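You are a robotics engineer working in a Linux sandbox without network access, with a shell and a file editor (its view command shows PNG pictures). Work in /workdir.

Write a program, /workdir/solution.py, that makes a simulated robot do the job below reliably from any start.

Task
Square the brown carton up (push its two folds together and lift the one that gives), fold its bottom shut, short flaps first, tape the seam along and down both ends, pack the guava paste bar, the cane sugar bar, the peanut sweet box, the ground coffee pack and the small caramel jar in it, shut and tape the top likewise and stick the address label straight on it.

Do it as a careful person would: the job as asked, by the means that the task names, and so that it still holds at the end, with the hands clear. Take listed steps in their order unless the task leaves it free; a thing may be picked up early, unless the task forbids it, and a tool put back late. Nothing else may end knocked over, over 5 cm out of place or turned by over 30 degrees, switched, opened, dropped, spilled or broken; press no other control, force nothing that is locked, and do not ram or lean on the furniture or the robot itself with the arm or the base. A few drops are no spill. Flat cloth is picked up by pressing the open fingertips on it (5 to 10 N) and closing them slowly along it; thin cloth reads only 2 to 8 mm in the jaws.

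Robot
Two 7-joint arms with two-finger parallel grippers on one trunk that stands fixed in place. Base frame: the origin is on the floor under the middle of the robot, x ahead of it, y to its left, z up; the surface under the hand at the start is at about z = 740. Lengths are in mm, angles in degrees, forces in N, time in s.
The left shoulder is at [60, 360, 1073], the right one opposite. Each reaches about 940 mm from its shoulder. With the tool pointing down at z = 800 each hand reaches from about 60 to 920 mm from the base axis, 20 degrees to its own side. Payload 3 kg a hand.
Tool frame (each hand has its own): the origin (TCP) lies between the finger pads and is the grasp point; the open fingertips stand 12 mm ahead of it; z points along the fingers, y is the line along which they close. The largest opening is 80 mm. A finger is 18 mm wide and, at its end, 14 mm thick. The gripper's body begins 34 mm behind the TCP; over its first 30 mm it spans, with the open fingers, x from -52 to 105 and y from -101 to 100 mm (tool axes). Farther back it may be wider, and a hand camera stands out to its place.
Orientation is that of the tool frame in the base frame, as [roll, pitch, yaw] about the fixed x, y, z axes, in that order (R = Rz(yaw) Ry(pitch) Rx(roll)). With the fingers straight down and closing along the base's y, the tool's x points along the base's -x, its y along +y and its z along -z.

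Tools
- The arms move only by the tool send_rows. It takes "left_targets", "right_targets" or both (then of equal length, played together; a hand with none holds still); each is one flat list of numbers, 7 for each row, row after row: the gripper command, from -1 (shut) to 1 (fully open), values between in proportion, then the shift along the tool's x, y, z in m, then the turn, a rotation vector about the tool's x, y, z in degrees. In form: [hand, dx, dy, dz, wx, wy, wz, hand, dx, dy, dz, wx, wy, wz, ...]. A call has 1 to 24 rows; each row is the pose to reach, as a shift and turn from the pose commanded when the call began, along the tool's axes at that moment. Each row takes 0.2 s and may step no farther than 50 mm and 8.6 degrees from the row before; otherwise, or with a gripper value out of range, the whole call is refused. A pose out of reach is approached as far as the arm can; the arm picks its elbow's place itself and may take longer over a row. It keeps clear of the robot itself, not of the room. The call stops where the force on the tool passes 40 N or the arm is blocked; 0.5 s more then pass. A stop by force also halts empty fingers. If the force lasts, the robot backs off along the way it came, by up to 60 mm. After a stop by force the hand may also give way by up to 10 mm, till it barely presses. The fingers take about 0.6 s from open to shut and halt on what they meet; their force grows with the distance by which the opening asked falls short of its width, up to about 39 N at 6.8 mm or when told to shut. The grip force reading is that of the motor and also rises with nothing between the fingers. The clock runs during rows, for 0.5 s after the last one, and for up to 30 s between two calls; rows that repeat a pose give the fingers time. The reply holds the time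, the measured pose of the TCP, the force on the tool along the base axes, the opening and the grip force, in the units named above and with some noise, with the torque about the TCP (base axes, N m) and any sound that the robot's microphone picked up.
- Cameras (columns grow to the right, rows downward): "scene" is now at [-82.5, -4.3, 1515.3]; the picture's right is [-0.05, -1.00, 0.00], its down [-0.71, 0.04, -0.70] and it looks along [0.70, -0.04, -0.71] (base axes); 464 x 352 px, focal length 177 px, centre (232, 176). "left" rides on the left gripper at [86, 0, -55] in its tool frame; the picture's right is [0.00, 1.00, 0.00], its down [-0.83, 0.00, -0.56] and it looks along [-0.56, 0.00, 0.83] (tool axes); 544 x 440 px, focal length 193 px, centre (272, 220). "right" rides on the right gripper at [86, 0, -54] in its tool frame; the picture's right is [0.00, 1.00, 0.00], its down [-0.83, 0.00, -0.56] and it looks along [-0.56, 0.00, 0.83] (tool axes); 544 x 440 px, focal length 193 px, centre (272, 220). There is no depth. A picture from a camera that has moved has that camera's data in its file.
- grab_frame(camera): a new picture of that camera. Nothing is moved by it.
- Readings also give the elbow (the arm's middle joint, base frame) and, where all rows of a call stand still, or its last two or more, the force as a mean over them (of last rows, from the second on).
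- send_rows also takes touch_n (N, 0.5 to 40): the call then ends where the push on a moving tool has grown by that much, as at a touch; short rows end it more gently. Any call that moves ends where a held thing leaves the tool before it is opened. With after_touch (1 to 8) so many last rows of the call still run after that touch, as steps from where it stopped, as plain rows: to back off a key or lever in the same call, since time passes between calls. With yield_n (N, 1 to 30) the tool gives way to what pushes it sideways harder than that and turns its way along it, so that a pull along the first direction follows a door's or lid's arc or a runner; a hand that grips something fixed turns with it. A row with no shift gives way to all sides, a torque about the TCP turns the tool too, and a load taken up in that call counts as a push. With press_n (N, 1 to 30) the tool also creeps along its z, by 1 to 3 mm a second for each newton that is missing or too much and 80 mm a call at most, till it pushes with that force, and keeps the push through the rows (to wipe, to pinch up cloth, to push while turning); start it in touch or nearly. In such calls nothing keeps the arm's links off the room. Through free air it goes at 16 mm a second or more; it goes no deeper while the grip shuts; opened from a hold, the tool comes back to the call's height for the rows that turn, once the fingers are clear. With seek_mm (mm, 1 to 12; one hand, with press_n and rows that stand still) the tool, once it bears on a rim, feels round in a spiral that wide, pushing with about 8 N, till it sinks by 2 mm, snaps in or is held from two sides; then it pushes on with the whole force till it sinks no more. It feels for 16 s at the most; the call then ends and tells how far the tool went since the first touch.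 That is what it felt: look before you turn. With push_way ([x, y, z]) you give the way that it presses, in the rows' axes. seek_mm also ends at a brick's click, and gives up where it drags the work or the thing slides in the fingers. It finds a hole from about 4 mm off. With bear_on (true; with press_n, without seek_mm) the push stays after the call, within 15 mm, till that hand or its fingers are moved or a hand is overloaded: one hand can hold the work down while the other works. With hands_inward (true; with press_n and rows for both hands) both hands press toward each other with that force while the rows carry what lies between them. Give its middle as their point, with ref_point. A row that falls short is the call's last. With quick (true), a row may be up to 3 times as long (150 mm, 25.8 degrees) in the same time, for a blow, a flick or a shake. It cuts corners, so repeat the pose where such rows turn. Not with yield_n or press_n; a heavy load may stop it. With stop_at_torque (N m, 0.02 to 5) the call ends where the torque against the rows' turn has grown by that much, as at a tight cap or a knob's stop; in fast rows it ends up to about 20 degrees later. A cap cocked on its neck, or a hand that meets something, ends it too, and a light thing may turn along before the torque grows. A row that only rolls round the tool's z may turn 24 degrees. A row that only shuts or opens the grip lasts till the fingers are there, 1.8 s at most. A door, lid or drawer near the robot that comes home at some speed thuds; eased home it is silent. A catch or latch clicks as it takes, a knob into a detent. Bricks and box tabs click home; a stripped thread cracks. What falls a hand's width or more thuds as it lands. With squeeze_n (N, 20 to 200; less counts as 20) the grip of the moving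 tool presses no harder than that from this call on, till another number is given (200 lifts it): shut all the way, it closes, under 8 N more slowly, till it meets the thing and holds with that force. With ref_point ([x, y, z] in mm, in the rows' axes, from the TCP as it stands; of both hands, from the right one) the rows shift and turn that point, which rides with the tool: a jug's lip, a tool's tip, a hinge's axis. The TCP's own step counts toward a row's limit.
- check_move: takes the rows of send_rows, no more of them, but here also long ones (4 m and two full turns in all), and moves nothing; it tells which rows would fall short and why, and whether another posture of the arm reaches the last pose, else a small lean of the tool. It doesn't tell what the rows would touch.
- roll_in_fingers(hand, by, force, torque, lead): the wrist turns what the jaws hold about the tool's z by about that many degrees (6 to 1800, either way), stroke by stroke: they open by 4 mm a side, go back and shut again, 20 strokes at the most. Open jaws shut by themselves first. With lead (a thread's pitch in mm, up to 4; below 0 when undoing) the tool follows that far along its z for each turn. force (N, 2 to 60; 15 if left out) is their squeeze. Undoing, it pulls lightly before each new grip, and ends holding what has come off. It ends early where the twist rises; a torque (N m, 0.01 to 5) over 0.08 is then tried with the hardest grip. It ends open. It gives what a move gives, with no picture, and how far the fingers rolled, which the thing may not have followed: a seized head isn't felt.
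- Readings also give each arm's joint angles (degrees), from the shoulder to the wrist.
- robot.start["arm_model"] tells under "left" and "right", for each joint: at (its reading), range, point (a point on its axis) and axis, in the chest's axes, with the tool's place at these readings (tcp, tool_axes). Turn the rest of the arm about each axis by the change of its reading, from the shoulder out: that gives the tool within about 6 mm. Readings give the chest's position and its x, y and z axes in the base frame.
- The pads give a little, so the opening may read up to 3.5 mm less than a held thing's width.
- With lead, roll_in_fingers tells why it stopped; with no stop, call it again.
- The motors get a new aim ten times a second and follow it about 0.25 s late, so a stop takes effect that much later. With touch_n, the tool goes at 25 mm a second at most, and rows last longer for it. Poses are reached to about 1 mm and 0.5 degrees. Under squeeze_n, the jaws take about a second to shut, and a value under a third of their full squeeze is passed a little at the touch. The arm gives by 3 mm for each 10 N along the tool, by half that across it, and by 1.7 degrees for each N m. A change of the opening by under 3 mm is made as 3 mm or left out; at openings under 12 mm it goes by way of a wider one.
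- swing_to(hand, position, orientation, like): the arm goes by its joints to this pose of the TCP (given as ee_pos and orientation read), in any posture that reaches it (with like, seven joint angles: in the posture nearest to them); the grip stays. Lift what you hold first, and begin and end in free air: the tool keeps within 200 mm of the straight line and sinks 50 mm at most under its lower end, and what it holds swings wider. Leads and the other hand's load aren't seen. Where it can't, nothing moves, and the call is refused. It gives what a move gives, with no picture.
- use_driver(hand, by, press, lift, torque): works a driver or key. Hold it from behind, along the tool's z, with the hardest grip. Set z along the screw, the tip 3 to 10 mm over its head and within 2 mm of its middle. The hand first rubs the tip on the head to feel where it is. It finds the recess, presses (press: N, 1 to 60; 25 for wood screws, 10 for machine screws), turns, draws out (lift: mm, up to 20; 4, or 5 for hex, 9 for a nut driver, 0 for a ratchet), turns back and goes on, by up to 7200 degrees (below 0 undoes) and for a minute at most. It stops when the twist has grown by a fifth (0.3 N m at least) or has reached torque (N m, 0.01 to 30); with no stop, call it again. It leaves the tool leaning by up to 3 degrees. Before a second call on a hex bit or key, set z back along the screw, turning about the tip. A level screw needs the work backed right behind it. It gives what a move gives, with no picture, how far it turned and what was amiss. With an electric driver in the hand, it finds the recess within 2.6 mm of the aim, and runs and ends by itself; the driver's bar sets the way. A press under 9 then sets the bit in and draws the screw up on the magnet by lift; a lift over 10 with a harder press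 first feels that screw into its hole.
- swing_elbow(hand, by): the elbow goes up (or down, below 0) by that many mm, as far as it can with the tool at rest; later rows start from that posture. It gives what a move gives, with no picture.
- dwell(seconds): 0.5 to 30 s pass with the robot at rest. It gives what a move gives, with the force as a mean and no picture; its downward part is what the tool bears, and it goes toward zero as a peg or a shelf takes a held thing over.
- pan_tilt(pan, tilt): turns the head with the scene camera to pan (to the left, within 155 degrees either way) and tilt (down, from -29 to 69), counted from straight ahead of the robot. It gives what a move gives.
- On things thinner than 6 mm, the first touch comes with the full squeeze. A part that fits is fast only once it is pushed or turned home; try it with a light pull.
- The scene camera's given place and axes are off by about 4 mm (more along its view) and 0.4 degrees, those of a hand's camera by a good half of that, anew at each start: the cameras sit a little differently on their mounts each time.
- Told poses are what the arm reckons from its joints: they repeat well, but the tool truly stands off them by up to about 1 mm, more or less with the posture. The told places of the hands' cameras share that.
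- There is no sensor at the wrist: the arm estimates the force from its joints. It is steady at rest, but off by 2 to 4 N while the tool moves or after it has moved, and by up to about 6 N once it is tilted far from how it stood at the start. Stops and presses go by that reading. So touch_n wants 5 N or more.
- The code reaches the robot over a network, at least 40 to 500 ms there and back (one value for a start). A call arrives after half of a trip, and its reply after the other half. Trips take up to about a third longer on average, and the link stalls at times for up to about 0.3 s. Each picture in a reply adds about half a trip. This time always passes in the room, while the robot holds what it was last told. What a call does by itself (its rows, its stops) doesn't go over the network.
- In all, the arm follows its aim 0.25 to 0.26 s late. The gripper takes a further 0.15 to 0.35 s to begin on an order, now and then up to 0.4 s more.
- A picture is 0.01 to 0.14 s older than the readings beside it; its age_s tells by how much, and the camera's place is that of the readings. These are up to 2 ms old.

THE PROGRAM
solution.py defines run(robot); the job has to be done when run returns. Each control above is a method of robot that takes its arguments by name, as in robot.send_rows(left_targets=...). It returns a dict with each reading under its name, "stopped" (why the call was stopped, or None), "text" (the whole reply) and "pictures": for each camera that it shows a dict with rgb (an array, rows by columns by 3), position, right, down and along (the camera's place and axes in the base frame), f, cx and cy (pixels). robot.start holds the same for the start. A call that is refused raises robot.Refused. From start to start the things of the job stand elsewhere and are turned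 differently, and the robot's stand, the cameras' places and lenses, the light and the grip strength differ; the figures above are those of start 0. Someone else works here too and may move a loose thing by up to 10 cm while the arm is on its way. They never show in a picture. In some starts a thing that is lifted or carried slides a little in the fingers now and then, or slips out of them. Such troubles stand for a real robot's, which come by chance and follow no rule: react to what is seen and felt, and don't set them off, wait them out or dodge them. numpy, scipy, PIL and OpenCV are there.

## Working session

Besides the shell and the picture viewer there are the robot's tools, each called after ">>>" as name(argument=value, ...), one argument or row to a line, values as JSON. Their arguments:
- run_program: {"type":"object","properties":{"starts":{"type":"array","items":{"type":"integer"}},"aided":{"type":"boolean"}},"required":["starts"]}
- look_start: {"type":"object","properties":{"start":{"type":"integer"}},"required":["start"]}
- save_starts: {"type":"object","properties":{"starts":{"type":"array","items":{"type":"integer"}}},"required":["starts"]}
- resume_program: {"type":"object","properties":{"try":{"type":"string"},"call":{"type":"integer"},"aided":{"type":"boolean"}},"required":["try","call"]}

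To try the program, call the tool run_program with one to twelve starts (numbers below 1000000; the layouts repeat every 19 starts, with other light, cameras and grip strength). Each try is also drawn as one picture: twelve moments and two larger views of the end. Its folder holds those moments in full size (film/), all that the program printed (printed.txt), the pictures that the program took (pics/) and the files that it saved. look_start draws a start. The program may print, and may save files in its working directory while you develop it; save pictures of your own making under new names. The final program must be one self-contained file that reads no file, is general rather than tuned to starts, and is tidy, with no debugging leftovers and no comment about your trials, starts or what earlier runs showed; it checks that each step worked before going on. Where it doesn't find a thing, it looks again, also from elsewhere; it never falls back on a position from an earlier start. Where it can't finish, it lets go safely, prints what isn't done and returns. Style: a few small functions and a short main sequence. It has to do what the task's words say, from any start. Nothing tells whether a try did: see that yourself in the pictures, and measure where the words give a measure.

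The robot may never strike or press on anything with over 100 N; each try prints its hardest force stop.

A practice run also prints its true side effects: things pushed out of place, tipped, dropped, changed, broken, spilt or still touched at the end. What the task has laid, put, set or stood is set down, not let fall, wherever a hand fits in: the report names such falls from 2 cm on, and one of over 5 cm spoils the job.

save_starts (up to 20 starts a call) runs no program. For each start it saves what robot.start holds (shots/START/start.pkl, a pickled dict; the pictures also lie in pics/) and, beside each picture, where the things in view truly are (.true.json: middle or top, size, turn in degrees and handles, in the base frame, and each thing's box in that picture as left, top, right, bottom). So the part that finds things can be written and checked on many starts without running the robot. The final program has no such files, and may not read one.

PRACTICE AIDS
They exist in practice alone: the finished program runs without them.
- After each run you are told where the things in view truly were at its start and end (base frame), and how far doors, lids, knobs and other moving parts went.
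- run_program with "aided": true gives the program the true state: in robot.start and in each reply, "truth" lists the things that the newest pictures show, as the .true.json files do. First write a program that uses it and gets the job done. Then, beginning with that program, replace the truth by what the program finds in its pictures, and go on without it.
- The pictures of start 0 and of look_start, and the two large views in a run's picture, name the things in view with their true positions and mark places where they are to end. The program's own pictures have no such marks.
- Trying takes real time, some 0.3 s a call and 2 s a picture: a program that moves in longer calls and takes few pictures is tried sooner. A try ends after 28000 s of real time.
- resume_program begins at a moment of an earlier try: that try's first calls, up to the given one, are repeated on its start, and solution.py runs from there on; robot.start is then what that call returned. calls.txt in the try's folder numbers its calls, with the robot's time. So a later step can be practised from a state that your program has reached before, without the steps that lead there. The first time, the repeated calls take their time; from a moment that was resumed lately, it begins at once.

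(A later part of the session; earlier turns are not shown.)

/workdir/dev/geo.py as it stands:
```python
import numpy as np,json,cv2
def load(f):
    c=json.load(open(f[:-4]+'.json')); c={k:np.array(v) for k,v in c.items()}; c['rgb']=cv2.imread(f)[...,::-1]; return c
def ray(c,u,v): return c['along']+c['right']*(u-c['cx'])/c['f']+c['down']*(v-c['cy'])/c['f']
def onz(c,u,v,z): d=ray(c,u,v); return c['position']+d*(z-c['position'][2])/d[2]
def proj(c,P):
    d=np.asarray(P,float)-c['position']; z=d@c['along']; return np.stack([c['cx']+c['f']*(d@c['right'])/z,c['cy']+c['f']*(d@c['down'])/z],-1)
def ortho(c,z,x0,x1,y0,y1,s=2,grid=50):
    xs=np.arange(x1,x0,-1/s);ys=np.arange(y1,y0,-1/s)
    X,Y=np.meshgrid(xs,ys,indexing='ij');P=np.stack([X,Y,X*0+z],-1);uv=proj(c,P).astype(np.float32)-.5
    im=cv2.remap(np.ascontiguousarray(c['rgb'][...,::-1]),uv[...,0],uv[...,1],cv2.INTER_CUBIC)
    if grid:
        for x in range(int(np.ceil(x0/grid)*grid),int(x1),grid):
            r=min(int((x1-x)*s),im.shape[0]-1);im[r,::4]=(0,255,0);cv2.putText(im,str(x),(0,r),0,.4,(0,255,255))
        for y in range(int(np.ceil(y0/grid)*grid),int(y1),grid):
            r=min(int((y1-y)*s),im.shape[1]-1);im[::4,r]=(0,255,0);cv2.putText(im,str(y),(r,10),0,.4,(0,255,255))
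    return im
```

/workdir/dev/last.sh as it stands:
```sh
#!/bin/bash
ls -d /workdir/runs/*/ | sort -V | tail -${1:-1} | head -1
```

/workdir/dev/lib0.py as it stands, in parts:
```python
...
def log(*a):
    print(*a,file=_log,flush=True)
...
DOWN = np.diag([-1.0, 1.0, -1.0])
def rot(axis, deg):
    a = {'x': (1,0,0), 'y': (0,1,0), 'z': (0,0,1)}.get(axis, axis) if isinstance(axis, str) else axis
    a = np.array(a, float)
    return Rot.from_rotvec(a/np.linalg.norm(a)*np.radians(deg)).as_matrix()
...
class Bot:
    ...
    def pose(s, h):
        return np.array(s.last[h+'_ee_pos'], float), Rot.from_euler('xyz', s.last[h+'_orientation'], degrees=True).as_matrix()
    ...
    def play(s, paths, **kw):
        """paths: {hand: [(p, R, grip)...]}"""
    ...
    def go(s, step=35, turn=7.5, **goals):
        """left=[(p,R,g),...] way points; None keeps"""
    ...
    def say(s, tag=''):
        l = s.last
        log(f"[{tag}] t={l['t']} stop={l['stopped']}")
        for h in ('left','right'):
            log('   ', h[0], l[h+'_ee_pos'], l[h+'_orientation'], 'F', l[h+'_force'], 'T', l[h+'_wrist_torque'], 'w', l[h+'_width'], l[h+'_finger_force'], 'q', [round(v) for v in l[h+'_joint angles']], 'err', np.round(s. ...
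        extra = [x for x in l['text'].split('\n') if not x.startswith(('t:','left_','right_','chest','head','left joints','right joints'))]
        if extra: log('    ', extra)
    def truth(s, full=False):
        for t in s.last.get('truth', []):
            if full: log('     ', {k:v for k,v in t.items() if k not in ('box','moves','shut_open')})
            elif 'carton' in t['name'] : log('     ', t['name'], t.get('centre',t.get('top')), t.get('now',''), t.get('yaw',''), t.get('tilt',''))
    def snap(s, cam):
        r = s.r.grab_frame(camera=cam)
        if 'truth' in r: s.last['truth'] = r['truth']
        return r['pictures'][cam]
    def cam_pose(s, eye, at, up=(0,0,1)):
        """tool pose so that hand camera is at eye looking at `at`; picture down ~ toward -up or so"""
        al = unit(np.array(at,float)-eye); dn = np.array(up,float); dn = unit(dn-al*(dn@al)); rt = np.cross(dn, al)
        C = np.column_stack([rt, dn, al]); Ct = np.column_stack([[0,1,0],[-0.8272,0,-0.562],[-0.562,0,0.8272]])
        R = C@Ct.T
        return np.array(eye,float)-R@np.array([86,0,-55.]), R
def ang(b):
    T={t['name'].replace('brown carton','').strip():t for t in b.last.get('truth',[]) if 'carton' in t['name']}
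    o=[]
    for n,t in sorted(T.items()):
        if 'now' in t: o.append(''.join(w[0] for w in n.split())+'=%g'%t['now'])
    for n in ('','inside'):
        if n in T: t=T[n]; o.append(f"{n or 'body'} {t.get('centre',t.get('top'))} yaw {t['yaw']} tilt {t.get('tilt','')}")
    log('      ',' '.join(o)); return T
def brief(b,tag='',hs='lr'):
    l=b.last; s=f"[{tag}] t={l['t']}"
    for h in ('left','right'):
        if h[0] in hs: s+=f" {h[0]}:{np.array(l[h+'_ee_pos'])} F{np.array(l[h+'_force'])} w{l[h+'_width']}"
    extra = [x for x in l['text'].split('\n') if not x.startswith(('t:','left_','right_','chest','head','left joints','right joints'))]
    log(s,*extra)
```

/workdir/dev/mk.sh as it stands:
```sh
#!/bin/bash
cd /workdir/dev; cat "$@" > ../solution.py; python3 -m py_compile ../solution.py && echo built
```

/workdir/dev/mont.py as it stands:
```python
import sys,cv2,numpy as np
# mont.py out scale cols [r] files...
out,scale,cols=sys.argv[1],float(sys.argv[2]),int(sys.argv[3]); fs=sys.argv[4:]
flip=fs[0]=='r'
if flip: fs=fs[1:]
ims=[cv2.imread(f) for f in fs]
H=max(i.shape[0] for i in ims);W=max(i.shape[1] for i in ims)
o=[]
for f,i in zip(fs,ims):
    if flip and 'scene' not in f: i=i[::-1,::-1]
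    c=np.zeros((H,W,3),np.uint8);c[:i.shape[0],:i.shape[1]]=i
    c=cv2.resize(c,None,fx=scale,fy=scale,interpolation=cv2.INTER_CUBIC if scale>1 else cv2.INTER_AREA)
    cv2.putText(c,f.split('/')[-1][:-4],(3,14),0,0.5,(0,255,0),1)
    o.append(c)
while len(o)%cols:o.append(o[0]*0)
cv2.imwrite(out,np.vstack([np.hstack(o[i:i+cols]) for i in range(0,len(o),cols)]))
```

```bash
cd /workdir; D=$(dev/last.sh); cut -c1-160 $D/log.txt
```

```text
[press] t=4.4 l:[680.1 109.7 764.1] F[-1.4  1.4  5.2] w59.9 r:[ 680.4 -130.1  765.5] F[0.9 1.8 2.2] w59.9
[drag] t=7.0 l:[554.7  74.8 764.1] F[2.8 1.6 2.4] w59.7 r:[ 555.5 -164.9  765.4] F[0.  1.2 4.5] w59.9
       bbf=0 btf=0 bw=178 fbf=0.2 ftf=0 lbf=0 ltf=0 lw=2 inside [541.0, 40.0, 829.0] yaw -90.0 tilt 
[a] t=11.3 l:[585.4 173.7 753.8] F[0.4 2.  1. ] w50.0 r:[ 586.6 -262.4  753.2] F[-0.1  2.3  0.1] w50.0
       bbf=0 btf=0 bw=178 fbf=0.2 ftf=0 lbf=0 ltf=0 lw=2 inside [541.0, 41.0, 828.0] yaw -90.0 tilt 
[push] t=12.7 l:[585.8 173.8 753.6] F[0.3 2.  1.1] w50.0 r:[ 586.4 -255.3  753.4] F[1.2 0.6 0.6] w50.0
       bbf=0 btf=0 bw=178 fbf=0.2 ftf=0 lbf=0 ltf=0 lw=2 inside [542.0, 44.0, 828.0] yaw -90.0 tilt 
[push] t=13.6 l:[586.  174.8 753.8] F[0.6 3.6 0.9] w50.0 r:[ 586.4 -253.2  753.3] F[ 0.4 -1.9  0.5] w50.0
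       bbf=0 btf=0 bw=178 fbf=0.2 ftf=0 lbf=0 ltf=0 lw=2 inside [542.0, 46.0, 828.0] yaw -90.0 tilt 
[push] t=14.6 l:[586.1 176.3 753.7] F[0.4 6.1 1.2] w50.0 r:[ 586.5 -252.   753.5] F[ 0.3 -4.7 -0.2] w50.0
       bbf=0 btf=0 bw=178 fbf=0.2 ftf=0 lbf=0 ltf=0 lw=2 inside [542.0, 47.0, 828.0] yaw -90.0 tilt 
[push] t=15.5 l:[586.  177.8 753.7] F[0.  9.6 0.8] w50.0 r:[ 586.7 -250.   753.3] F[-0.3 -8.2  0.4] w50.0
       bbf=0 btf=0 bw=178 fbf=0.2 ftf=0 lbf=0 ltf=0 lw=2 inside [542.0, 49.0, 829.0] yaw -90.0 tilt 
[push] t=16.5 l:[586.5 179.5 753.5] F[ 0.1 12.1  2.1] w50.0 r:[ 586.5 -248.6  753.4] F[  0.7 -12.2   0.1] w50.0
       bbf=0 btf=0 bw=178 fbf=0.2 ftf=0 lbf=0 ltf=0 lw=2 inside [542.0, 50.0, 828.0] yaw -90.0 tilt 
[push] t=17.6 l:[586.6 180.5 753.7] F[ 0.3 15.6  1.8] w50.0 r:[ 586.3 -247.3  753.4] F[  1.4 -15.    0.2] w50.0
       bbf=0 btf=0 bw=178 fbf=0.2 ftf=0 lbf=0 ltf=0 lw=2 inside [542.0, 51.0, 828.0] yaw -90.0 tilt 
[push] t=18.6 l:[587.  182.  753.7] F[ 0.4 18.3  1.9] w50.0 r:[ 586.6 -245.8  753.3] F[  0.5 -18.    0.1] w50.0
       bbf=0 btf=0 bw=178 fbf=0.2 ftf=0 lbf=0 ltf=0 lw=2 inside [543.0, 53.0, 828.0] yaw -90.0 tilt 
[push] t=19.5 l:[586.9 183.3 753.6] F[ 0.1 21.7  1.7] w50.0 r:[ 586.9 -244.4  753.3] F[ -0.6 -21.9   2.1] w50.2
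       bbf=0 btf=0 bw=178 fbf=0.2 ftf=0 lbf=0 ltf=0 lw=2 inside [543.0, 54.0, 828.0] yaw -90.0 tilt 
[lift] t=20.4 l:[586.8 183.8 753.6] F[-0.5 22.5  2.6] w50.0 r:[ 586.6 -243.7  756.1] F[  0.  -21.2   0.7] w50.0
       bbf=0 btf=0 bw=177.1 fbf=0.2 ftf=0 lbf=0 ltf=0 lw=2.9 inside [543.0, 55.0, 828.0] yaw -90.0 tilt 
[lift] t=21.4 l:[586.8 183.8 753.6] F[-0.2 22.6  2.2] w50.0 r:[ 586.7 -243.4  759.3] F[  0.5 -20.7   0.5] w50.0
       bbf=0 btf=0 bw=176 fbf=0.2 ftf=0 lbf=0 ltf=0 lw=4 inside [543.0, 55.0, 828.0] yaw -90.0 tilt 
[lift] t=22.4 l:[586.9 184.1 753.8] F[-0.5 23.   2. ] w50.0 r:[ 586.9 -243.2  764.1] F[ -0.1 -21.3   0.9] w50.0
       bbf=0 btf=0 bw=174.4 fbf=0.2 ftf=0 lbf=0 ltf=0 lw=5.6 inside [543.0, 55.0, 828.0] yaw -90.0 tilt 
[lift] t=23.3 l:[586.9 184.1 753.8] F[-0.1 22.8  2.2] w50.0 r:[ 587.  -242.6  770.1] F[ -0.4 -21.4   0.7] w50.0
       bbf=0 btf=0 bw=172.5 fbf=0.2 ftf=0 lbf=0 ltf=0 lw=7.5 inside [543.0, 55.0, 828.0] yaw -90.0 tilt 
[lift] t=24.3 l:[586.9 184.2 753.8] F[ 0.  22.9  1.8] w50.0 r:[ 586.5 -241.   779.7] F[  0.  -20.5   2.1] w50.0
       bbf=0 btf=0 bw=168.9 fbf=0.2 ftf=0 lbf=0 ltf=0 lw=11.1 inside [543.0, 55.0, 828.0] yaw -90.0 tilt 
```

```bash
cd /workdir/dev; sed -n '14,20p' ../runs/007_start17/calls.txt; cat > e4.py <<'E'
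def run(robot):
    b = Bot(robot)
    b.snap('scene')
    H=np.array([586.5,-65,742])
    b.cmd['left']=(np.array([586,175,753.5]),b.cmd['left'][1])
    def at(th,s=160):
        t=np.radians(th); return H+(0,-s*np.cos(t)-2*np.sin(t)-9,s*np.sin(t)+12)
    pr=b.cmd['right'][0]
    for th,d in ((15,8),(22,7),(30,6),(40,4),(50,3),(60,3)):
        t=np.radians(th)
        b.go(right=(H+(0,-172*np.cos(t)-9+d+5,170*np.sin(t)+4),),step=10); brief(b,'arc%d'%th); ang(b)
    b.snap('scene')
    p=b.cmd['right'][0]
    for d in (5,10,20,40,60):
        b.go(right=(p+(0,-d,0),),step=10); brief(b,'rel'); ang(b)
    b.last=robot.dwell(seconds=10);ang(b)
E
./mk.sh lib0.py e4.py
```

```text
14 20.4 s send_rows
15 21.4 s send_rows
16 22.4 s send_rows
17 23.3 s send_rows
18 24.3 s send_rows
19 24.5 s grab_frame
20 24.9 s grab_frame
built
```

>>> resume_program(
  try="007_start17",
  call=18,
  aided=true,
)

```text
start 17: the program ran to its end; ended at 49 s after 14 calls; force stops 0; side effects: none; picture: runs/008_start17/film.png
truly, at the start (base frame, mm): guava paste bar middle [888.0, 256.0, 756.0], turned 135.0 degrees; brown carton inside top [665.0, 75.0, 828.0], turned -90.0 degrees; cane sugar bar middle [648.0, 271.0, 754.0], turned -12.0 degrees; peanut sweet box middle [821.0, 438.0, 757.0], turned -116.0 degrees; ground coffee pack middle [712.0, 410.0, 759.0], turned -14.0 degrees; small caramel jar middle [658.0, 490.0, 770.0], turned -168.0 degrees; address label middle [695.0, -485.0, 815.0], turned -90.0 degrees; brown carton back wall middle [710.0, -95.0, 752.0], turned to 178.0 degrees (shut 90.0, open 0.0); brown carton back bottom flap middle [616.0, -95.0, 752.0], turned to 0.0 degrees (shut 90.0, open 0.0); brown carton back top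 flap middle [804.0, -95.0, 752.0], turned to 0.0 degrees (shut 90.0, open 0.0); brown carton left bottom flap middle [620.0, 110.0, 749.0], turned to 0.0 degrees (shut 90.0, open 0.0); red tape gun middle [724.0, -316.0, 769.0], turned 2.0 degrees; brown carton front bottom flap middle [616.0, 75.0, 742.0], turned to 0.0 degrees (shut 90.0, open 0.0); brown carton left wall middle [710.0, 110.0, 749.0], turned to 2.0 degrees (shut 90.0, open 0.0); brown carton front top flap middle [804.0, 75.0, 742.0], turned to 0.0 degrees (shut 90.0, open 0.0)
truly, at the end (base frame, mm): guava paste bar middle [888.0, 256.0, 756.0], turned 135.0 degrees; brown carton inside top [541.0, 38.0, 828.0], turned -90.0 degrees; cane sugar bar middle [648.0, 271.0, 754.0], turned -12.0 degrees; peanut sweet box middle [821.0, 438.0, 757.0], turned -116.0 degrees; ground coffee pack middle [712.0, 410.0, 759.0], turned -14.0 degrees; small caramel jar middle [658.0, 490.0, 770.0], turned -168.0 degrees; address label middle [695.0, -485.0, 815.0], turned -90.0 degrees; brown carton left wall middle [585.0, 81.0, 779.0], turned to 22.9 degrees (shut 90.0, open 0.0); brown carton back wall middle [585.0, -118.0, 812.0], turned to 157.1 degrees (shut 90.0, open 0.0); brown carton right wall middle [585.0, -161.0, 775.0], turned to 22.9 degrees (shut 90.0, open 0.0); brown carton left top flap middle [675.0, 81.0, 779.0], turned to 0.0 degrees (shut 90.0, open 0.0); brown carton left bottom flap middle [496.0, 81.0, 779.0], turned to 0.0 degrees (shut 90.0, open 0.0); brown carton back top flap middle [679.0, -118.0, 812.0], turned to 0.0 degrees (shut 90.0, open 0.0); brown carton back bottom flap middle [491.0, -118.0, 812.0], turned to 0.0 degrees (shut 90.0, open 0.0); brown carton right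 top flap middle [675.0, -161.0, 775.0], turned to -0.0 degrees (shut 90.0, open 0.0); brown carton right bottom flap middle [495.0, -161.0, 775.0], turned to 0.0 degrees (shut 90.0, open 0.0)
truly, parts that move: brown carton back wall turns from 90 (shut) to 0 (open) degrees: 178 at the start, 96.5 to 178 on the way, 157.1 at the end; brown carton back bottom flap turns from 90 (shut) to 0 (open) degrees: 0 at the start, 0 to 0 on the way, 0 at the end; brown carton back top flap turns from 90 (shut) to 0 (open) degrees: 0 at the start, 0 to 0 on the way, 0 at the end; brown carton left bottom flap turns from 90 (shut) to 0 (open) degrees: 0 at the start, 0 to 0 on the way, 0 at the end; brown carton front bottom flap turns from 90 (shut) to 0 (open) degrees: 0 at the start, 0 to 0.4 on the way, 0.4 at the end; brown carton left wall turns from 90 (shut) to 0 (open) degrees: 2 at the start, 2 to 83.5 on the way, 22.9 at the end; brown carton front top flap turns from 90 (shut) to 0 (open) degrees: 0 at the start, 0 to 0.1 on the way, 0.1 at the end; brown carton left top flap turns from 90 (shut) to 0 (open) degrees: 0 at the start, 0 to 0 on the way, 0 at the end
```

```bash
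cd /workdir; D=$(dev/last.sh); cut -c1-160 $D/log.txt
```

```text
[arc15] t=25.8 l:[587.3 188.3 753.8] F[ 1.3 30.1  2.1] w50.0 r:[ 587.7 -233.   792.6] F[  1.5 -33.6   8.2] w50.2
       bbf=0 btf=0 bw=162.7 fbf=0.2 ftf=0.1 lbf=0 ltf=0 lw=17.3 rbf=0.1 inside [543.0, 59.0, 828.0] yaw -90.0 tilt 
[arc22] t=27.2 l:[587.2 188.5 753.7] F[ 0.3 30.4  2.5] w50.0 r:[ 588.  -225.3  813.9] F[ -0.1 -29.9  11.6] w50.2
       bbf=0 btf=0 bw=155.1 fbf=0.2 ftf=0.1 lbf=0 ltf=0 lw=24.9 rbf=0.1 inside [543.0, 59.0, 828.0] yaw -90.0 tilt 
[arc30] t=28.5 l:[587.3 188.7 753.6] F[ 0.6 31.   2.5] w50.0 r:[ 587.6 -213.3  837.1] F[  1.5 -23.2  13.7] w50.2
       bbf=0 btf=0 bw=146.3 fbf=0.2 ftf=0.1 lbf=0 ltf=0 lw=33.8 rbf=0.1 inside [543.0, 59.0, 828.0] yaw -90.0 tilt 
[arc40] t=29.9 l:[586.5 178.2 754.5] F[-0.5 10.9  2.6] w50.0 r:[ 586.7 -191.6  858.3] F[ 0.2 -8.5  6.3] w50.2
       bbf=0 btf=0 bw=128.4 fbf=0.4 ftf=0.1 lbf=0 ltf=0 lw=51.6 rbf=0 inside [542.0, 46.0, 828.0] yaw -90.0 tilt 
[arc50] t=31.2 l:[588.3 180.6 758.7] F[-1.8 16.1 12. ] w50.0 r:[ 586.3 -173.4  876.7] F[  0.5 -11.    0.2] w50.2
       bbf=0 btf=0 bw=119.7 fbf=0.4 ftf=0.1 lbf=0 ltf=0 lw=60.4 rbf=0 inside [543.0, 43.0, 830.0] yaw -91.0 tilt 
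[arc60] t=32.6 l:[587.4 177.  758. ] F[-0.5 12.3  9.7] w50.0 r:[ 585.9 -145.1  894.6] F[-1.5 -4.8  4.9] w50.0
       bbf=0 btf=0 bw=97.6 fbf=0.4 ftf=0.1 lbf=0 ltf=0 lw=82.4 rbf=0 inside [542.0, 11.0, 828.0] yaw -90.0 tilt 
[rel] t=34.0 l:[586.6 175.2 754.9] F[0.8 4.9 5. ] w50.0 r:[ 585.9 -148.6  894.5] F[ 0.6 -0.1 -0.1] w50.2
       bbf=0 btf=0 bw=97.8 fbf=0.4 lbf=0 ltf=0 lw=82.2 rbf=0 body [587.0, 8.0, 742.0] yaw -90.0 tilt 0 inside [542.0, 8.0, 828.0] yaw -90.0 tilt 
[rel] t=34.9 l:[586.2 174.3 754.2] F[1.  2.9 3.6] w50.0 r:[ 585.7 -153.6  894.4] F[-0.1  0.7  0.7] w50.2
       bbf=0 btf=0 bw=99.7 fbf=0.4 lbf=0 ltf=0 lw=80.3 rbf=0 body [586.0, 8.0, 742.0] yaw -90.0 tilt 0 inside [542.0, 8.0, 829.0] yaw -90.0 tilt 
[rel] t=35.9 l:[585.9 174.1 753.5] F[0.8 2.3 1.6] w50.0 r:[ 585.7 -163.6  894.5] F[0.  0.3 1.3] w50.0
       bbf=0 btf=0 bw=105.4 fbf=0.4 lbf=0 ltf=0 lw=74.6 rbf=0 body [586.0, 12.0, 744.0] yaw -90.0 tilt 1 inside [541.0, 13.0, 831.0] yaw -90.0 tilt 
[rel] t=37.0 l:[586.1 173.9 753.8] F[0.5 1.3 2. ] w50.0 r:[ 586.  -183.7  894.3] F[ 0.5  1.9 -0.2] w50.0
       bbf=0 btf=0 bw=120.3 fbf=0.4 lbf=0 ltf=0 lw=59.7 rbf=0 body [586.0, 25.0, 750.0] yaw -90.0 tilt 4 inside [541.0, 30.0, 836.0] yaw -90.0 tilt 
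[rel] t=38.2 l:[586.1 173.8 753.5] F[0.3 0.7 1.5] w50.0 r:[ 585.8 -203.8  893.7] F[-0.5  1.7  1.2] w50.0
       bbf=0 btf=0 bw=157.1 ftf=0.1 lbf=0 ltf=0 lw=22.9 rbf=0 body [585.0, 38.0, 742.0] yaw -90.0 tilt 0 inside [541.0, 38.0, 828.0] yaw -90.0 tilt 
       bbf=0 btf=0 bw=157.1 ftf=0.1 lbf=0 ltf=0 lw=22.9 rbf=0 body [585.0, 38.0, 742.0] yaw -90.0 tilt 0 inside [541.0, 38.0, 828.0] yaw -90.0 tilt 
```

```bash
cd /workdir/dev; sed -n '18,27p' ../runs/008_start17/calls.txt; cat > e4.py <<'E'
def run(robot):
    b = Bot(robot)
    b.snap('scene')
    b.cmd['left']=(np.array([586,175,753.5]),b.cmd['left'][1])
    b.cmd['right']=(b.cmd['right'][0]+(0,3,-1),b.cmd['right'][1])
    p=b.cmd['right'][0]
    for z in (884,880,876,873):
        b.go(right=((p[0],p[1],z),)); brief(b,'down'); ang(b)
    b.go(left=[((586,200,760),),((560,260,950),)]); brief(b,'away'); T=ang(b)
    p=b.cmd['right'][0]; t0=np.radians(T['left wall']['now'])
    for th in (90,100,110,120,130,140,150):
        t=np.radians(th)
        b.go(right=(p+(0,-170*(np.cos(t)-np.cos(t0)),170*(np.sin(t)-np.sin(t0))),),step=10); brief(b,'arc%d'%th,'r'); ang(b)
        if b.last['stopped']: break
    b.snap('scene')
    for th in (140,130,120,110,100,90):
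        t=np.radians(th)
        b.go(right=(p+(0,-170*(np.cos(t)-np.cos(t0))-2,170*(np.sin(t)-np.sin(t0))+3),),step=10); brief(b,'back%d'%th,'r'); ang(b)
    b.go(right=(b.cmd['right'][0]+(0,-60,60),),step=10);ang(b)
    b.last=robot.dwell(seconds=10);ang(b)
E
./mk.sh lib0.py e4.py
```

```text
18 24.3 s send_rows
19 24.5 s grab_frame
20 25.8 s send_rows
21 27.2 s send_rows
22 28.5 s send_rows
23 29.9 s send_rows
24 31.2 s send_rows
25 32.6 s send_rows
26 32.8 s grab_frame
27 34.0 s send_rows
built
```

>>> resume_program(
  try="008_start17",
  call=25,
  aided=true,
)

```text
start 17: the program ran to its end; ended at 70 s after 22 calls; force stops 0; side effects: none; picture: runs/009_start17/film.png
truly, at the start (base frame, mm): guava paste bar middle [888.0, 256.0, 756.0], turned 135.0 degrees; brown carton inside top [665.0, 75.0, 828.0], turned -90.0 degrees; cane sugar bar middle [648.0, 271.0, 754.0], turned -12.0 degrees; peanut sweet box middle [821.0, 438.0, 757.0], turned -116.0 degrees; ground coffee pack middle [712.0, 410.0, 759.0], turned -14.0 degrees; small caramel jar middle [658.0, 490.0, 770.0], turned -168.0 degrees; address label middle [695.0, -485.0, 815.0], turned -90.0 degrees; brown carton back wall middle [710.0, -95.0, 752.0], turned to 178.0 degrees (shut 90.0, open 0.0); brown carton back bottom flap middle [616.0, -95.0, 752.0], turned to 0.0 degrees (shut 90.0, open 0.0); brown carton back top flap middle [804.0, -95.0, 752.0], turned to 0.0 degrees (shut 90.0, open 0.0); brown carton left bottom flap middle [620.0, 110.0, 749.0], turned to 0.0 degrees (shut 90.0, open 0.0); red tape gun middle [724.0, -316.0, 769.0], turned 2.0 degrees; brown carton front bottom flap middle [616.0, 75.0, 742.0], turned to 0.0 degrees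 (shut 90.0, open 0.0); brown carton left wall middle [710.0, 110.0, 749.0], turned to 2.0 degrees (shut 90.0, open 0.0); brown carton front top flap middle [804.0, 75.0, 742.0], turned to 0.0 degrees (shut 90.0, open 0.0)
truly, at the end (base frame, mm): brown carton middle [587.0, 135.0, 742.0], turned -92.0 degrees; guava paste bar middle [888.0, 256.0, 756.0], turned 135.0 degrees; cane sugar bar middle [649.0, 291.0, 754.0], turned -4.0 degrees; peanut sweet box middle [821.0, 438.0, 757.0], turned -116.0 degrees; ground coffee pack middle [712.0, 410.0, 759.0], turned -14.0 degrees; small caramel jar middle [658.0, 490.0, 770.0], turned -168.0 degrees; address label middle [695.0, -485.0, 815.0], turned -90.0 degrees; brown carton left wall middle [590.0, 227.0, 824.0], turned to 69.4 degrees (shut 90.0, open 0.0); brown carton left bottom flap middle [500.0, 230.0, 824.0], turned to 0.0 degrees (shut 90.0, open 0.0); brown carton left top flap middle [680.0, 223.0, 824.0], turned to 1.3 degrees (shut 90.0, open 0.0); brown carton back wall middle [586.0, 76.0, 905.0], turned to 110.6 degrees (shut 90.0, open 0.0); brown carton back bottom flap middle [492.0, 78.0, 905.0], turned to 0.0 degrees (shut 90.0, open 0.0); brown carton right wall middle [583.0, -16.0, 823.0], turned to 69.4 degrees (shut 90.0, open 0.0); brown carton back top flap middle [679.0, 73.0, 905.0], turned to 0.0 degrees (shut 90.0, open 0.0); brown carton right top flap middle [673.0, -19.0, 822.0], turned to -0.0 degrees (shut 90.0, open 0.0); brown carton right bottom flap middle [493.0, -13.0, 822.0], turned to 0.0 degrees (shut 90.0, open 0.0)
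truly, parts that move: brown carton back wall turns from 90 (shut) to 0 (open) degrees: 178 at the start, 53.2 to 178 on the way, 110.6 at the end; brown carton back bottom flap turns from 90 (shut) to 0 (open) degrees: 0 at the start, 0 to 0 on the way, 0 at the end; brown carton back top flap turns from 90 (shut) to 0 (open) degrees: 0 at the start, 0 to 0 on the way, 0 at the end; brown carton left bottom flap turns from 90 (shut) to 0 (open) degrees: 0 at the start, 0 to 0 on the way, 0 at the end; brown carton front bottom flap turns from 90 (shut) to 0 (open) degrees: 0 at the start, 0 to 0.4 on the way, 0.4 at the end; brown carton left wall turns from 90 (shut) to 0 (open) degrees: 2 at the start, 2 to 126.8 on the way, 69.4 at the end; brown carton front top flap turns from 90 (shut) to 0 (open) degrees: 0 at the start, 0 to 0.3 on the way, 0.3 at the end; brown carton right wall turns from 90 (shut) to 0 (open) degrees: 11.1 at the start, 11.1 to 126.8 on the way, 69.4 at the end
```

```bash
cd /workdir; D=$(dev/last.sh); cut -c1-160 $D/log.txt | sed 's/[a-z][a-z]f=-\?0\(\.[0-9]\)\? //g; s/bw=[0-9.]* //; s/inside.*//' | paste - - 
```

```text
[down] t=34.0 l:[586.3 175.4 754.5] F[1.  4.8 3.2] w50.0 r:[ 585.5 -144.   884.5] F[1.1 0.  0.3] w50.0	       lw=84.9 rw=84.9 body [587.0, 5.0, 742.0] yaw -90.0 tilt 0
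[down] t=34.9 l:[586.2 175.3 754.3] F[0.3 4.9 3.8] w50.0 r:[ 585.6 -144.   882.1] F[-0.7 -0.5  4.7] w50.0	       lw=85.1 rw=85.1 body [587.0, 4.0, 742.0] yaw -90.0 tilt 0
[down] t=35.9 l:[586.1 175.3 754.3] F[0.9 4.8 3.3] w50.0 r:[ 585.8 -143.9  882. ] F[-2.9 -1.  11.4] w50.0	       lw=85.1 rw=85.1 body [587.0, 4.0, 742.0] yaw -90.0 tilt 0
[down] t=36.8 l:[586.  175.5 754.4] F[1.  4.8 3.1] w50.0 r:[ 586.2 -143.3  882. ] F[-5.4 -1.8 18. ] w50.0	       lw=85.3 rw=85.3 body [587.0, 4.0, 742.0] yaw -90.0 tilt 0
[away] t=39.0 l:[560.3 250.4 953.5] F[ 0.4  0.7 -0.8] w50.0 r:[ 586.5 -142.6  882. ] F[-2.9 -0.2 16.5] w50.0	       lw=85.5 rw=85.5 body [587.0, 4.0, 742.0] yaw -90.0 tilt 0
[arc90] t=40.1 r:[ 586.3 -128.9  882.4] F[-0.3 -0.1 17.8] w50.0	       lw=90.2 rw=90.2 body [587.0, 4.0, 742.0] yaw -90.0 tilt 0
[arc100] t=41.5 r:[ 585.1 -100.8  871.7] F[-0.3  0.8  3. ] w50.0	       lw=93 rw=93 body [586.0, 32.0, 742.0] yaw -90.0 tilt 0
[arc110] t=42.9 r:[586.1 -72.1 868. ] F[-2.3  1.2  9.6] w50.0	       lw=101.4 rw=101.4 body [586.0, 38.0, 742.0] yaw -90.0 tilt 0
[arc120] t=44.2 r:[585.1 -44.8 853.3] F[0.1 2.7 4. ] w50.0	       lw=117.1 rw=117.1 body [586.0, 38.0, 742.0] yaw -90.0 tilt 0
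[arc130] t=45.6 r:[584.3 -21.6 833.6] F[0.2 2.  1.4] w50.0	       lw=126.8 rw=126.8 body [586.0, 54.0, 742.0] yaw -90.0 tilt 0
[arc140] t=46.9 r:[584.7  -0.7 812.7] F[0.8 1.3 0.7] w50.0	       lw=126.8 rw=126.8 body [586.0, 90.0, 742.0] yaw -90.0 tilt 0
[arc150] t=48.3 r:[584.3  16.  788.6] F[-0.5  0.   3.1] w50.0	       ltf=1.5 lw=126.5 rw=126.5 body [586.0, 126.0, 742.0] yaw -92.0 tilt 0
[back140] t=50.2 r:[584.5  -2.4 815.7] F[0.5 2.1 0.2] w50.0	       ltf=1.3 lw=108.2 rw=108.2 body [587.0, 135.0, 742.0] yaw -92.0 tilt 0
[back130] t=51.6 r:[584.5 -23.3 837.3] F[-0.4  2.5  0.8] w50.0	       ltf=1.3 lw=97 rw=97.1 body [587.0, 135.0, 742.0] yaw -92.0 tilt 0
[back120] t=53.0 r:[584.8 -47.1 854.3] F[0.6 1.7 1. ] w50.0	       ltf=1.3 lw=87.8 rw=87.8 body [587.0, 135.0, 742.0] yaw -92.0 tilt 0
[back110] t=54.3 r:[585.1 -74.2 866.2] F[-0.3  2.7  1. ] w50.0	       ltf=1.3 lw=77.3 rw=77.3 body [587.0, 135.0, 742.0] yaw -92.0 tilt 0
[back100] t=55.7 r:[ 585.2 -102.5  874.1] F[0.6 3.1 0.5] w50.0	       ltf=1.3 lw=69.8 rw=69.8 body [587.0, 135.0, 742.0] yaw -92.0 tilt 0
[back90] t=57.1 r:[ 585.8 -131.7  877.4] F[ 1.   1.7 -1.1] w50.0	       ltf=1.3 lw=69.4 rw=69.4 body [587.0, 135.0, 742.0] yaw -92.0 tilt 0
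       ltf=1.3 lw=69.4 rw=69.4 body [587.0, 135.0, 742.0] yaw -92.0 tilt 0	       ltf=1.3 lw=69.4 rw=69.4 body [587.0, 135.0, 742.0] yaw -92.0 tilt 0
```

```bash
cd /workdir/dev
cat > e5.py <<'E'
def run(robot):
    b = Bot(robot)
    RL=rot('z',-90)@DOWN; RR=rot('z',90)@DOWN
    b.go(left=((480,200,1000),DOWN,1),right=((600,-200,1000),DOWN,1))
    b.go(right=((620,-120,1000),DOWN,1))
    for eye,at in (((580,150,1020),(600,-120,1060)),((400,20,940),(600,-120,1040))):
        p,R=b.cam_pose(np.array(eye,float),at,(0,0,1))
        if eye[0]==580: p,R=np.array([590,130,1000.]),rot('x',-55)@RL
        else:
            b.go(right=((620,-120,1000),RR,1))
            p,R=np.array([620,130,1000.]),rot('x',-55)@RL
        b.go(left=(p,R)); b.snap('left'); b.say()
    b.go(right=((620,-100,1050),rot('x',80)@RR,1)); b.snap('left'); b.say()
E
./mk.sh lib0.py e5.py
```

```text
built
```

>>> run_program(
  starts=[17],
  aided=true,
)

```text
start 17: the program ran to its end; ended at 17 s after 9 calls; force stops 0; side effects: none; picture: runs/010_start17/film.png
truly, at the start (base frame, mm): guava paste bar middle [888.0, 256.0, 756.0], turned 135.0 degrees; brown carton inside top [665.0, 75.0, 828.0], turned -90.0 degrees; cane sugar bar middle [648.0, 271.0, 754.0], turned -12.0 degrees; peanut sweet box middle [821.0, 438.0, 757.0], turned -116.0 degrees; ground coffee pack middle [712.0, 410.0, 759.0], turned -14.0 degrees; small caramel jar middle [658.0, 490.0, 770.0], turned -168.0 degrees; address label middle [695.0, -485.0, 815.0], turned -90.0 degrees; brown carton back wall middle [710.0, -95.0, 752.0], turned to 178.0 degrees (shut 90.0, open 0.0); brown carton back bottom flap middle [616.0, -95.0, 752.0], turned to 0.0 degrees (shut 90.0, open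 0.0); brown carton back top flap middle [804.0, -95.0, 752.0], turned to 0.0 degrees (shut 90.0, open 0.0); brown carton left bottom flap middle [620.0, 110.0, 749.0], turned to 0.0 degrees (shut 90.0, open 0.0); red tape gun middle [724.0, -316.0, 769.0], turned 2.0 degrees; brown carton front bottom flap middle [616.0, 75.0, 742.0], turned to 0.0 degrees (shut 90.0, open 0.0); brown carton left wall middle [710.0, 110.0, 749.0], turned to 2.0 degrees (shut 90.0, open 0.0); brown carton front top flap middle [804.0, 75.0, 742.0], turned to 0.0 degrees (shut 90.0, open 0.0)
truly, at the end (base frame, mm): guava paste bar middle [888.0, 256.0, 756.0], turned 135.0 degrees; brown carton inside top [665.0, 75.0, 828.0], turned -90.0 degrees; cane sugar bar middle [648.0, 271.0, 754.0], turned -12.0 degrees; peanut sweet box middle [821.0, 438.0, 757.0], turned -116.0 degrees; ground coffee pack middle [712.0, 410.0, 759.0], turned -14.0 degrees; small caramel jar middle [658.0, 490.0, 770.0], turned -168.0 degrees; address label middle [695.0, -485.0, 815.0], turned -90.0 degrees; brown carton left bottom flap middle [620.0, 110.0, 749.0], turned to 0.0 degrees (shut 90.0, open 0.0); brown carton front bottom flap middle [616.0, 75.0, 742.0], turned to 0.0 degrees (shut 90.0, open 0.0); brown carton left wall middle [710.0, 110.0, 749.0], turned to 2.0 degrees (shut 90.0, open 0.0); brown carton back bottom flap middle [616.0, -95.0, 752.0], turned to 0.0 degrees (shut 90.0, open 0.0); brown carton left top flap middle [800.0, 110.0, 749.0], turned to 0.0 degrees (shut 90.0, open 0.0); brown carton back wall middle [710.0, -95.0, 752.0], turned to 178.0 degrees (shut 90.0, open 0.0); brown carton front top flap middle [804.0, 75.0, 742.0], turned to 0.0 degrees (shut 90.0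, open 0.0); brown carton back top flap middle [804.0, -95.0, 752.0], turned to 0.0 degrees (shut 90.0, open 0.0); red tape gun middle [724.0, -316.0, 769.0], turned 2.0 degrees
truly, parts that move: brown carton back wall turns from 90 (shut) to 0 (open) degrees: 178 at the start, 178 to 178 on the way, 178 at the end; brown carton back bottom flap turns from 90 (shut) to 0 (open) degrees: 0 at the start, 0 to 0 on the way, 0 at the end; brown carton back top flap turns from 90 (shut) to 0 (open) degrees: 0 at the start, 0 to 0 on the way, 0 at the end; brown carton left bottom flap turns from 90 (shut) to 0 (open) degrees: 0 at the start, 0 to 0 on the way, 0 at the end; brown carton front bottom flap turns from 90 (shut) to 0 (open) degrees: 0 at the start, 0 to 0 on the way, 0 at the end; brown carton left wall turns from 90 (shut) to 0 (open) degrees: 2 at the start, 2 to 2 on the way, 2 at the end; brown carton front top flap turns from 90 (shut) to 0 (open) degrees: 0 at the start, 0 to 0 on the way, 0 at the end; brown carton left top flap turns from 90 (shut) to 0 (open) degrees: 0 at the start, 0 to 0 on the way, 0 at the end
```

```bash
cd /workdir/dev; D=$(./last.sh); cut -c1-130 $D/log.txt; cat >> geo.py <<'E'
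def plane(c,o,ax,ay,x0,x1,y0,y1,s=2,grid=20):
    xs=np.arange(x0,x1,1/s);ys=np.arange(y0,y1,1/s)
    X,Y=np.meshgrid(xs,ys);P=np.array(o)+X[...,None]*np.array(ax)+Y[...,None]*np.array(ay);uv=proj(c,P).astype(np.float32)-.5
    im=cv2.remap(np.ascontiguousarray(c['rgb'][...,::-1]),uv[...,0],uv[...,1],cv2.INTER_CUBIC)
    if grid:
        for y in range(int(np.ceil(y0/grid)*grid),int(y1),grid):
            r=int((y-y0)*s);im[r,::4]=(0,255,0);cv2.putText(im,str(y),(0,r),0,.35,(0,0,255))
        for x in range(int(np.ceil(x0/grid)*grid),int(x1),grid):
            r=int((x-x0)*s);im[::4,r]=(0,255,0);cv2.putText(im,str(x),(r,10),0,.35,(0,0,255))
    return im
E
python3 -c "
from geo import *
from lib0 import *
import glob
f=sorted(glob.glob('$D/pics/*_left.png'))[1:]
c=[load(x) for x in f]
print([k['position'] for k in c])
RR=rot('z',90)@DOWN;R3=rot('x',80)@RR
a=plane(c[0],(620,-120,1000),(-1,0,0),(0,0,-1),-140,140,-220,40)
b=plane(c[1],(620,-120,1000),(-1,0,0),(0,0,-1),-140,140,-220,40)
d=plane(c[2],np.array((620,-100,1050))-42*R3[:,2],R3[:,1],R3[:,0],-140,140,-130,130)
cv2.imwrite('/workdir/pics/o.png',np.hstack([a,b,d]))
"
```

```text
[] t=8.1 stop=None
    l [589.3, 129.8, 1000.6] [179.9, 55.0, 89.8] F [1.2, 1.2, -1.5] T [-0.16, -0.11, -0.13] w 79.9 0.0 q [17, 10, -6, 125, 70, 60,
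    r [620.2, -120.8, 1000.3] [-180.0, 0.1, -180.0] F [0.7, 2.1, 1.0] T [0.02, 0.14, 0.05] w 79.9 0.1 q [17, 14, 7, 110, -2, 55, 2
[] t=13.3 stop=None
    l [619.9, 130.1, 1000.5] [-179.7, 55.1, 90.1] F [0.2, 0.6, -2.0] T [-0.03, -0.2, -0.14] w 79.9 0.1 q [16, 14, -6, 118, 69, 62,
    r [619.7, -119.7, 1000.4] [-179.9, -0.1, -90.3] F [-0.3, 1.0, -0.4] T [0.19, 0.02, 0.02] w 79.9 0.0 q [8, 15, 16, 110, -5, 55,
[] t=16.8 stop=None
    l [620.3, 130.1, 1000.4] [-179.9, 55.2, 90.1] F [1.3, 0.8, -1.9] T [-0.03, -0.16, -0.12] w 79.9 0.0 q [16, 14, -6, 119, 70, 62
    r [620.4, -100.1, 1049.9] [179.3, 79.7, -90.8] F [-2.1, -0.1, 0.5] T [-0.17, -0.2, 0.03] w 79.9 0.1 q [-18, 18, 28, 118, 83, 7
[array([591. , 223.5, 961.3]), array([620.9, 224.1, 960.8]), array([620.9, 223.9, 960.9])]
```

View /workdir/pics/o.png

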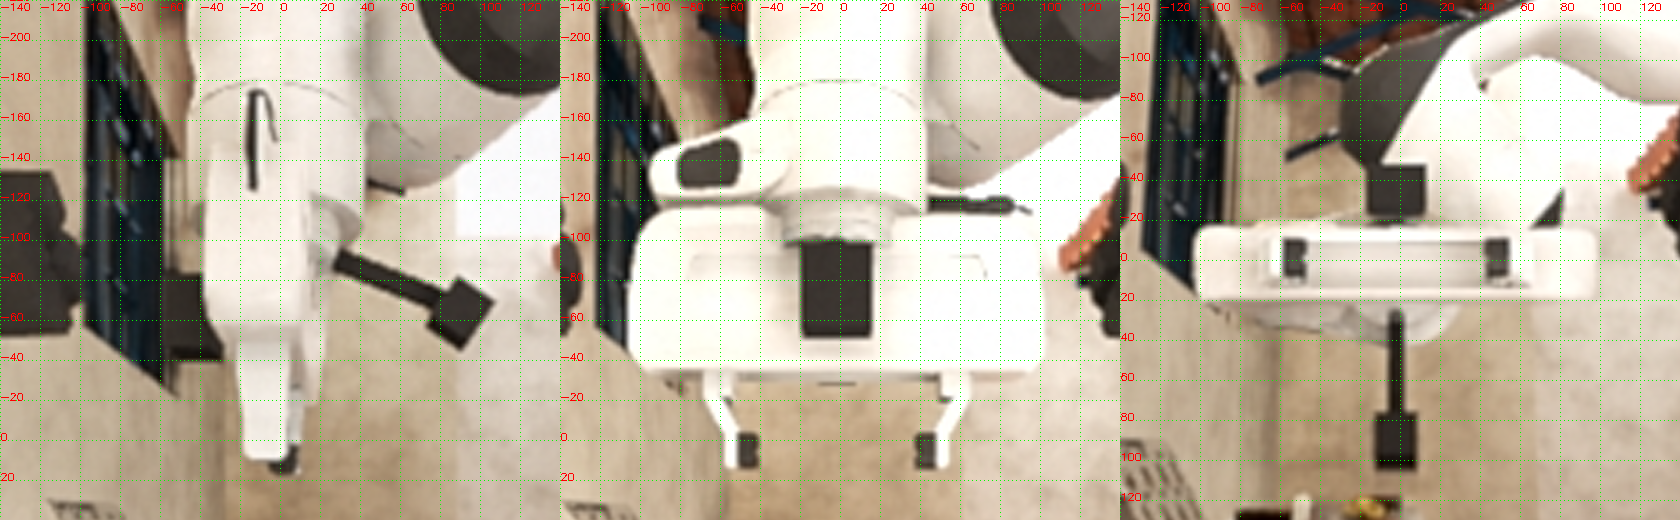

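```bash
cd /workdir/dev
cat > sq.py <<'E'
RL=rot('z',-90)@DOWN; RR=rot('z',90)@DOWN
def V(*a): return np.array(a,float)
def cs(d): return np.cos(np.radians(d)),np.sin(np.radians(d))
def hold(b,h,n,rows=4,**kw):
    return b.play({h:[(*b.cmd[h],b.grip[h])]*rows},press_n=n,**kw)
def square(b,x,y):
    "x,y: middle of the flat carton"
    b.go(left=[((x,y+220,860),RL,.25),((x,y+220,753.5),)],right=[((x,y-220,860),RR,.25),((x,y-220,753.5),)])
    def tips(th):
        c,s=cs(th); fold=y+205-80*min(th,90)/90
        push=np.interp(th,[2,8,20,45,90],[10,10,4,2,2])
        l=V(x,fold+max(9,52-52*c/s)-push,753.5)
        r=V(x,fold-240-170*c-9-2*s+push,747.5+170*s-np.interp(th,[20,60],[0,18]))
        return (l,RL,.25),(r,RR,.25)
    l,r=tips(2); b.go(left=l,right=r,step=4); brief(b,'squeeze'); ang(b)
    for ths in ((3,4,5,6,8,10,13,16,20),(25,30,35,40,45),(50,55,60,65,70,75,80,84,88)):
        w=[tips(t) for t in ths]; b.play({'left':[k[0] for k in w],'right':[k[1] for k in w]}); brief(b,'arc%d'%ths[-1]); ang(b)
    mid=y+125-120
    b.go(right=(b.cmd['right'][0]*(1,1,0)+(0,0,882),))
    hold(b,'right',12,10,bear_on=True); brief(b,'bear'); ang(b)
    p=b.cmd['left'][0]
    b.go(left=[(p+(0,20,20),),((x,p[1]+20,960),),((x,mid+70,960),),((x,mid+70,928),)]); brief(b,'ltop'); ang(b)
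    hold(b,'left',12,8,bear_on=True); brief(b,'bear'); ang(b)
    p=b.cmd['right'][0]
    b.go(right=[(p+(0,-15,15),),((x,p[1]-15,950),),((x,mid-80,950),),((x,mid-80,928),)]); brief(b,'rtop'); ang(b)
    hold(b,'right',12,8); brief(b,'bear'); ang(b)
    p=b.cmd['right'][0]; top=b.pose('right')[0][2]
    b.cmd['right']=(p,RR)
    b.go(left=[(b.cmd['left'][0]+(0,0,40),),((x-30,mid+330,1020),)])
    def arc(th,dz): 
        c,s=cs(th); return (V(x,p[1]-170*(c-cs(88)[0]),top-170+170*s+dz),RR,.25)
    b.play({'right':[arc(t,-4) for t in range(90,121,3)]}); brief(b,'120','r'); ang(b)
    b.play({'right':[arc(t,-3) for t in range(123,148,3)]}); brief(b,'147','r'); ang(b)
    b.play({'right':[arc(t,np.interp(t,[90,120],[4,-1])) for t in range(144,89,-3)]}); brief(b,'back','r'); ang(b)
    b.go(right=(b.cmd['right'][0]+(0,0,60),)); ang(b)
def drag17(b):
    b.go(left=[((680,110,900),DOWN,.5),((680,110,775),)], right=[((680,-130,900),DOWN,.5),((680,-130,775),)])
    b.go(left=((680,110,762.5),),right=((680,-130,764),))
    pl,pr=b.cmd['left'][0],b.cmd['right'][0]
    b.go(left=(pl+(-125,-35,0),),right=(pr+(-125,-35,0),),step=15)
    b.go(left=((555,75,860),),right=((555,-165,860),))
E
cat > e6.py <<'E'
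def run(robot):
    b = Bot(robot)
    drag17(b)
    square(b,586,-45)
    b.snap('scene'); b.truth(True)
E
cat > show.sh <<'E'
#!/bin/bash
D=$(/workdir/dev/last.sh); sed 's/[a-z][a-z]f=-\?0\(\.[0-9]\)\? //g; s/bw=[0-9.]* //; s/rw=[0-9.]* //; s/; the commanded pose.*//; s/ the force on the tool changed by as much as was asked/ touch/' $D/log.txt | awk '/^\[/{if(l)print l; l=$0; next} /^       [a-z]/{sub(/^ +/," | "); l=l $0; next} {if(l)print l; l=$0} END{print l}' | cut -c1-${1:-230}
E
chmod +x show.sh; ./mk.sh lib0.py sq.py e6.py
```

```text
built
```

>>> run_program(
  starts=[17],
  aided=true,
)

```text
start 17: the program ran to its end; ended at 46 s after 21 calls; force stops 3, the hardest at 51 N; side effects: none; picture: runs/011_start17/film.png
truly, at the start (base frame, mm): guava paste bar middle [888.0, 256.0, 756.0], turned 135.0 degrees; brown carton inside top [665.0, 75.0, 828.0], turned -90.0 degrees; cane sugar bar middle [648.0, 271.0, 754.0], turned -12.0 degrees; peanut sweet box middle [821.0, 438.0, 757.0], turned -116.0 degrees; ground coffee pack middle [712.0, 410.0, 759.0], turned -14.0 degrees; small caramel jar middle [658.0, 490.0, 770.0], turned -168.0 degrees; address label middle [695.0, -485.0, 815.0], turned -90.0 degrees; brown carton back wall middle [710.0, -95.0, 752.0], turned to 178.0 degrees (shut 90.0, open 0.0); brown carton back bottom flap middle [616.0, -95.0, 752.0], turned to 0.0 degrees (shut 90.0, open 0.0); brown carton back top flap middle [804.0, -95.0, 752.0], turned to 0.0 degrees (shut 90.0, open 0.0); brown carton left bottom flap middle [620.0, 110.0, 749.0], turned to 0.0 degrees (shut 90.0, open 0.0); red tape gun middle [724.0, -316.0, 769.0], turned 2.0 degrees; brown carton front bottom flap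 middle [616.0, 75.0, 742.0], turned to 0.0 degrees (shut 90.0, open 0.0); brown carton left wall middle [710.0, 110.0, 749.0], turned to 2.0 degrees (shut 90.0, open 0.0); brown carton front top flap middle [804.0, 75.0, 742.0], turned to 0.0 degrees (shut 90.0, open 0.0)
truly, at the end (base frame, mm): brown carton middle [595.0, -37.0, 742.0], turned -90.0 degrees; guava paste bar middle [888.0, 256.0, 756.0], turned 135.0 degrees; brown carton inside top [551.0, -37.0, 828.0], turned -90.0 degrees; cane sugar bar middle [648.0, 271.0, 754.0], turned -12.0 degrees; peanut sweet box middle [821.0, 438.0, 757.0], turned -116.0 degrees; ground coffee pack middle [712.0, 410.0, 759.0], turned -14.0 degrees; small caramel jar middle [658.0, 490.0, 770.0], turned -168.0 degrees; address label middle [695.0, -485.0, 815.0], turned -90.0 degrees; brown carton back wall middle [595.0, -57.0, 914.0], turned to 96.9 degrees (shut 90.0, open 0.0); brown carton back bottom flap middle [502.0, -57.0, 914.0], turned to 0.0 degrees (shut 90.0, open 0.0); brown carton left wall middle [596.0, 75.0, 828.0], turned to 83.1 degrees (shut 90.0, open 0.0); brown carton back top flap middle [689.0, -57.0, 914.0], turned to 0.0 degrees (shut 90.0, open 0.0); brown carton left bottom flap middle [506.0, 75.0, 828.0], turned to 0.0 degrees (shut 90.0, open 0.0); brown carton left top flap middle [686.0, 75.0, 828.0], turned to 0.0 degrees (shut 90.0, open 0.0); brown carton front bottom flap middle [502.0, -37.0, 742.0], turned to 0.4 degrees (shut 90.0, open 0.0); brown carton front top flap middle [689.0, -37.0, 742.0], turned to 0.2 degrees (shut 90.0, open 0.0)
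truly, parts that move: brown carton back wall turns from 90 (shut) to 0 (open) degrees: 178 at the start, 45 to 178 on the way, 96.9 at the end; brown carton back bottom flap turns from 90 (shut) to 0 (open) degrees: 0 at the start, 0 to 0 on the way, 0 at the end; brown carton back top flap turns from 90 (shut) to 0 (open) degrees: 0 at the start, 0 to 0 on the way, 0 at the end; brown carton left bottom flap turns from 90 (shut) to 0 (open) degrees: 0 at the start, 0 to 0 on the way, 0 at the end; brown carton front bottom flap turns from 90 (shut) to 0 (open) degrees: 0 at the start, 0 to 0.4 on the way, 0.4 at the end; brown carton left wall turns from 90 (shut) to 0 (open) degrees: 2 at the start, 2 to 135 on the way, 83.1 at the end; brown carton front top flap turns from 90 (shut) to 0 (open) degrees: 0 at the start, 0 to 0.2 on the way, 0.2 at the end; brown carton left top flap turns from 90 (shut) to 0 (open) degrees: 0 at the start, 0 to 0 on the way, 0 at the end
```

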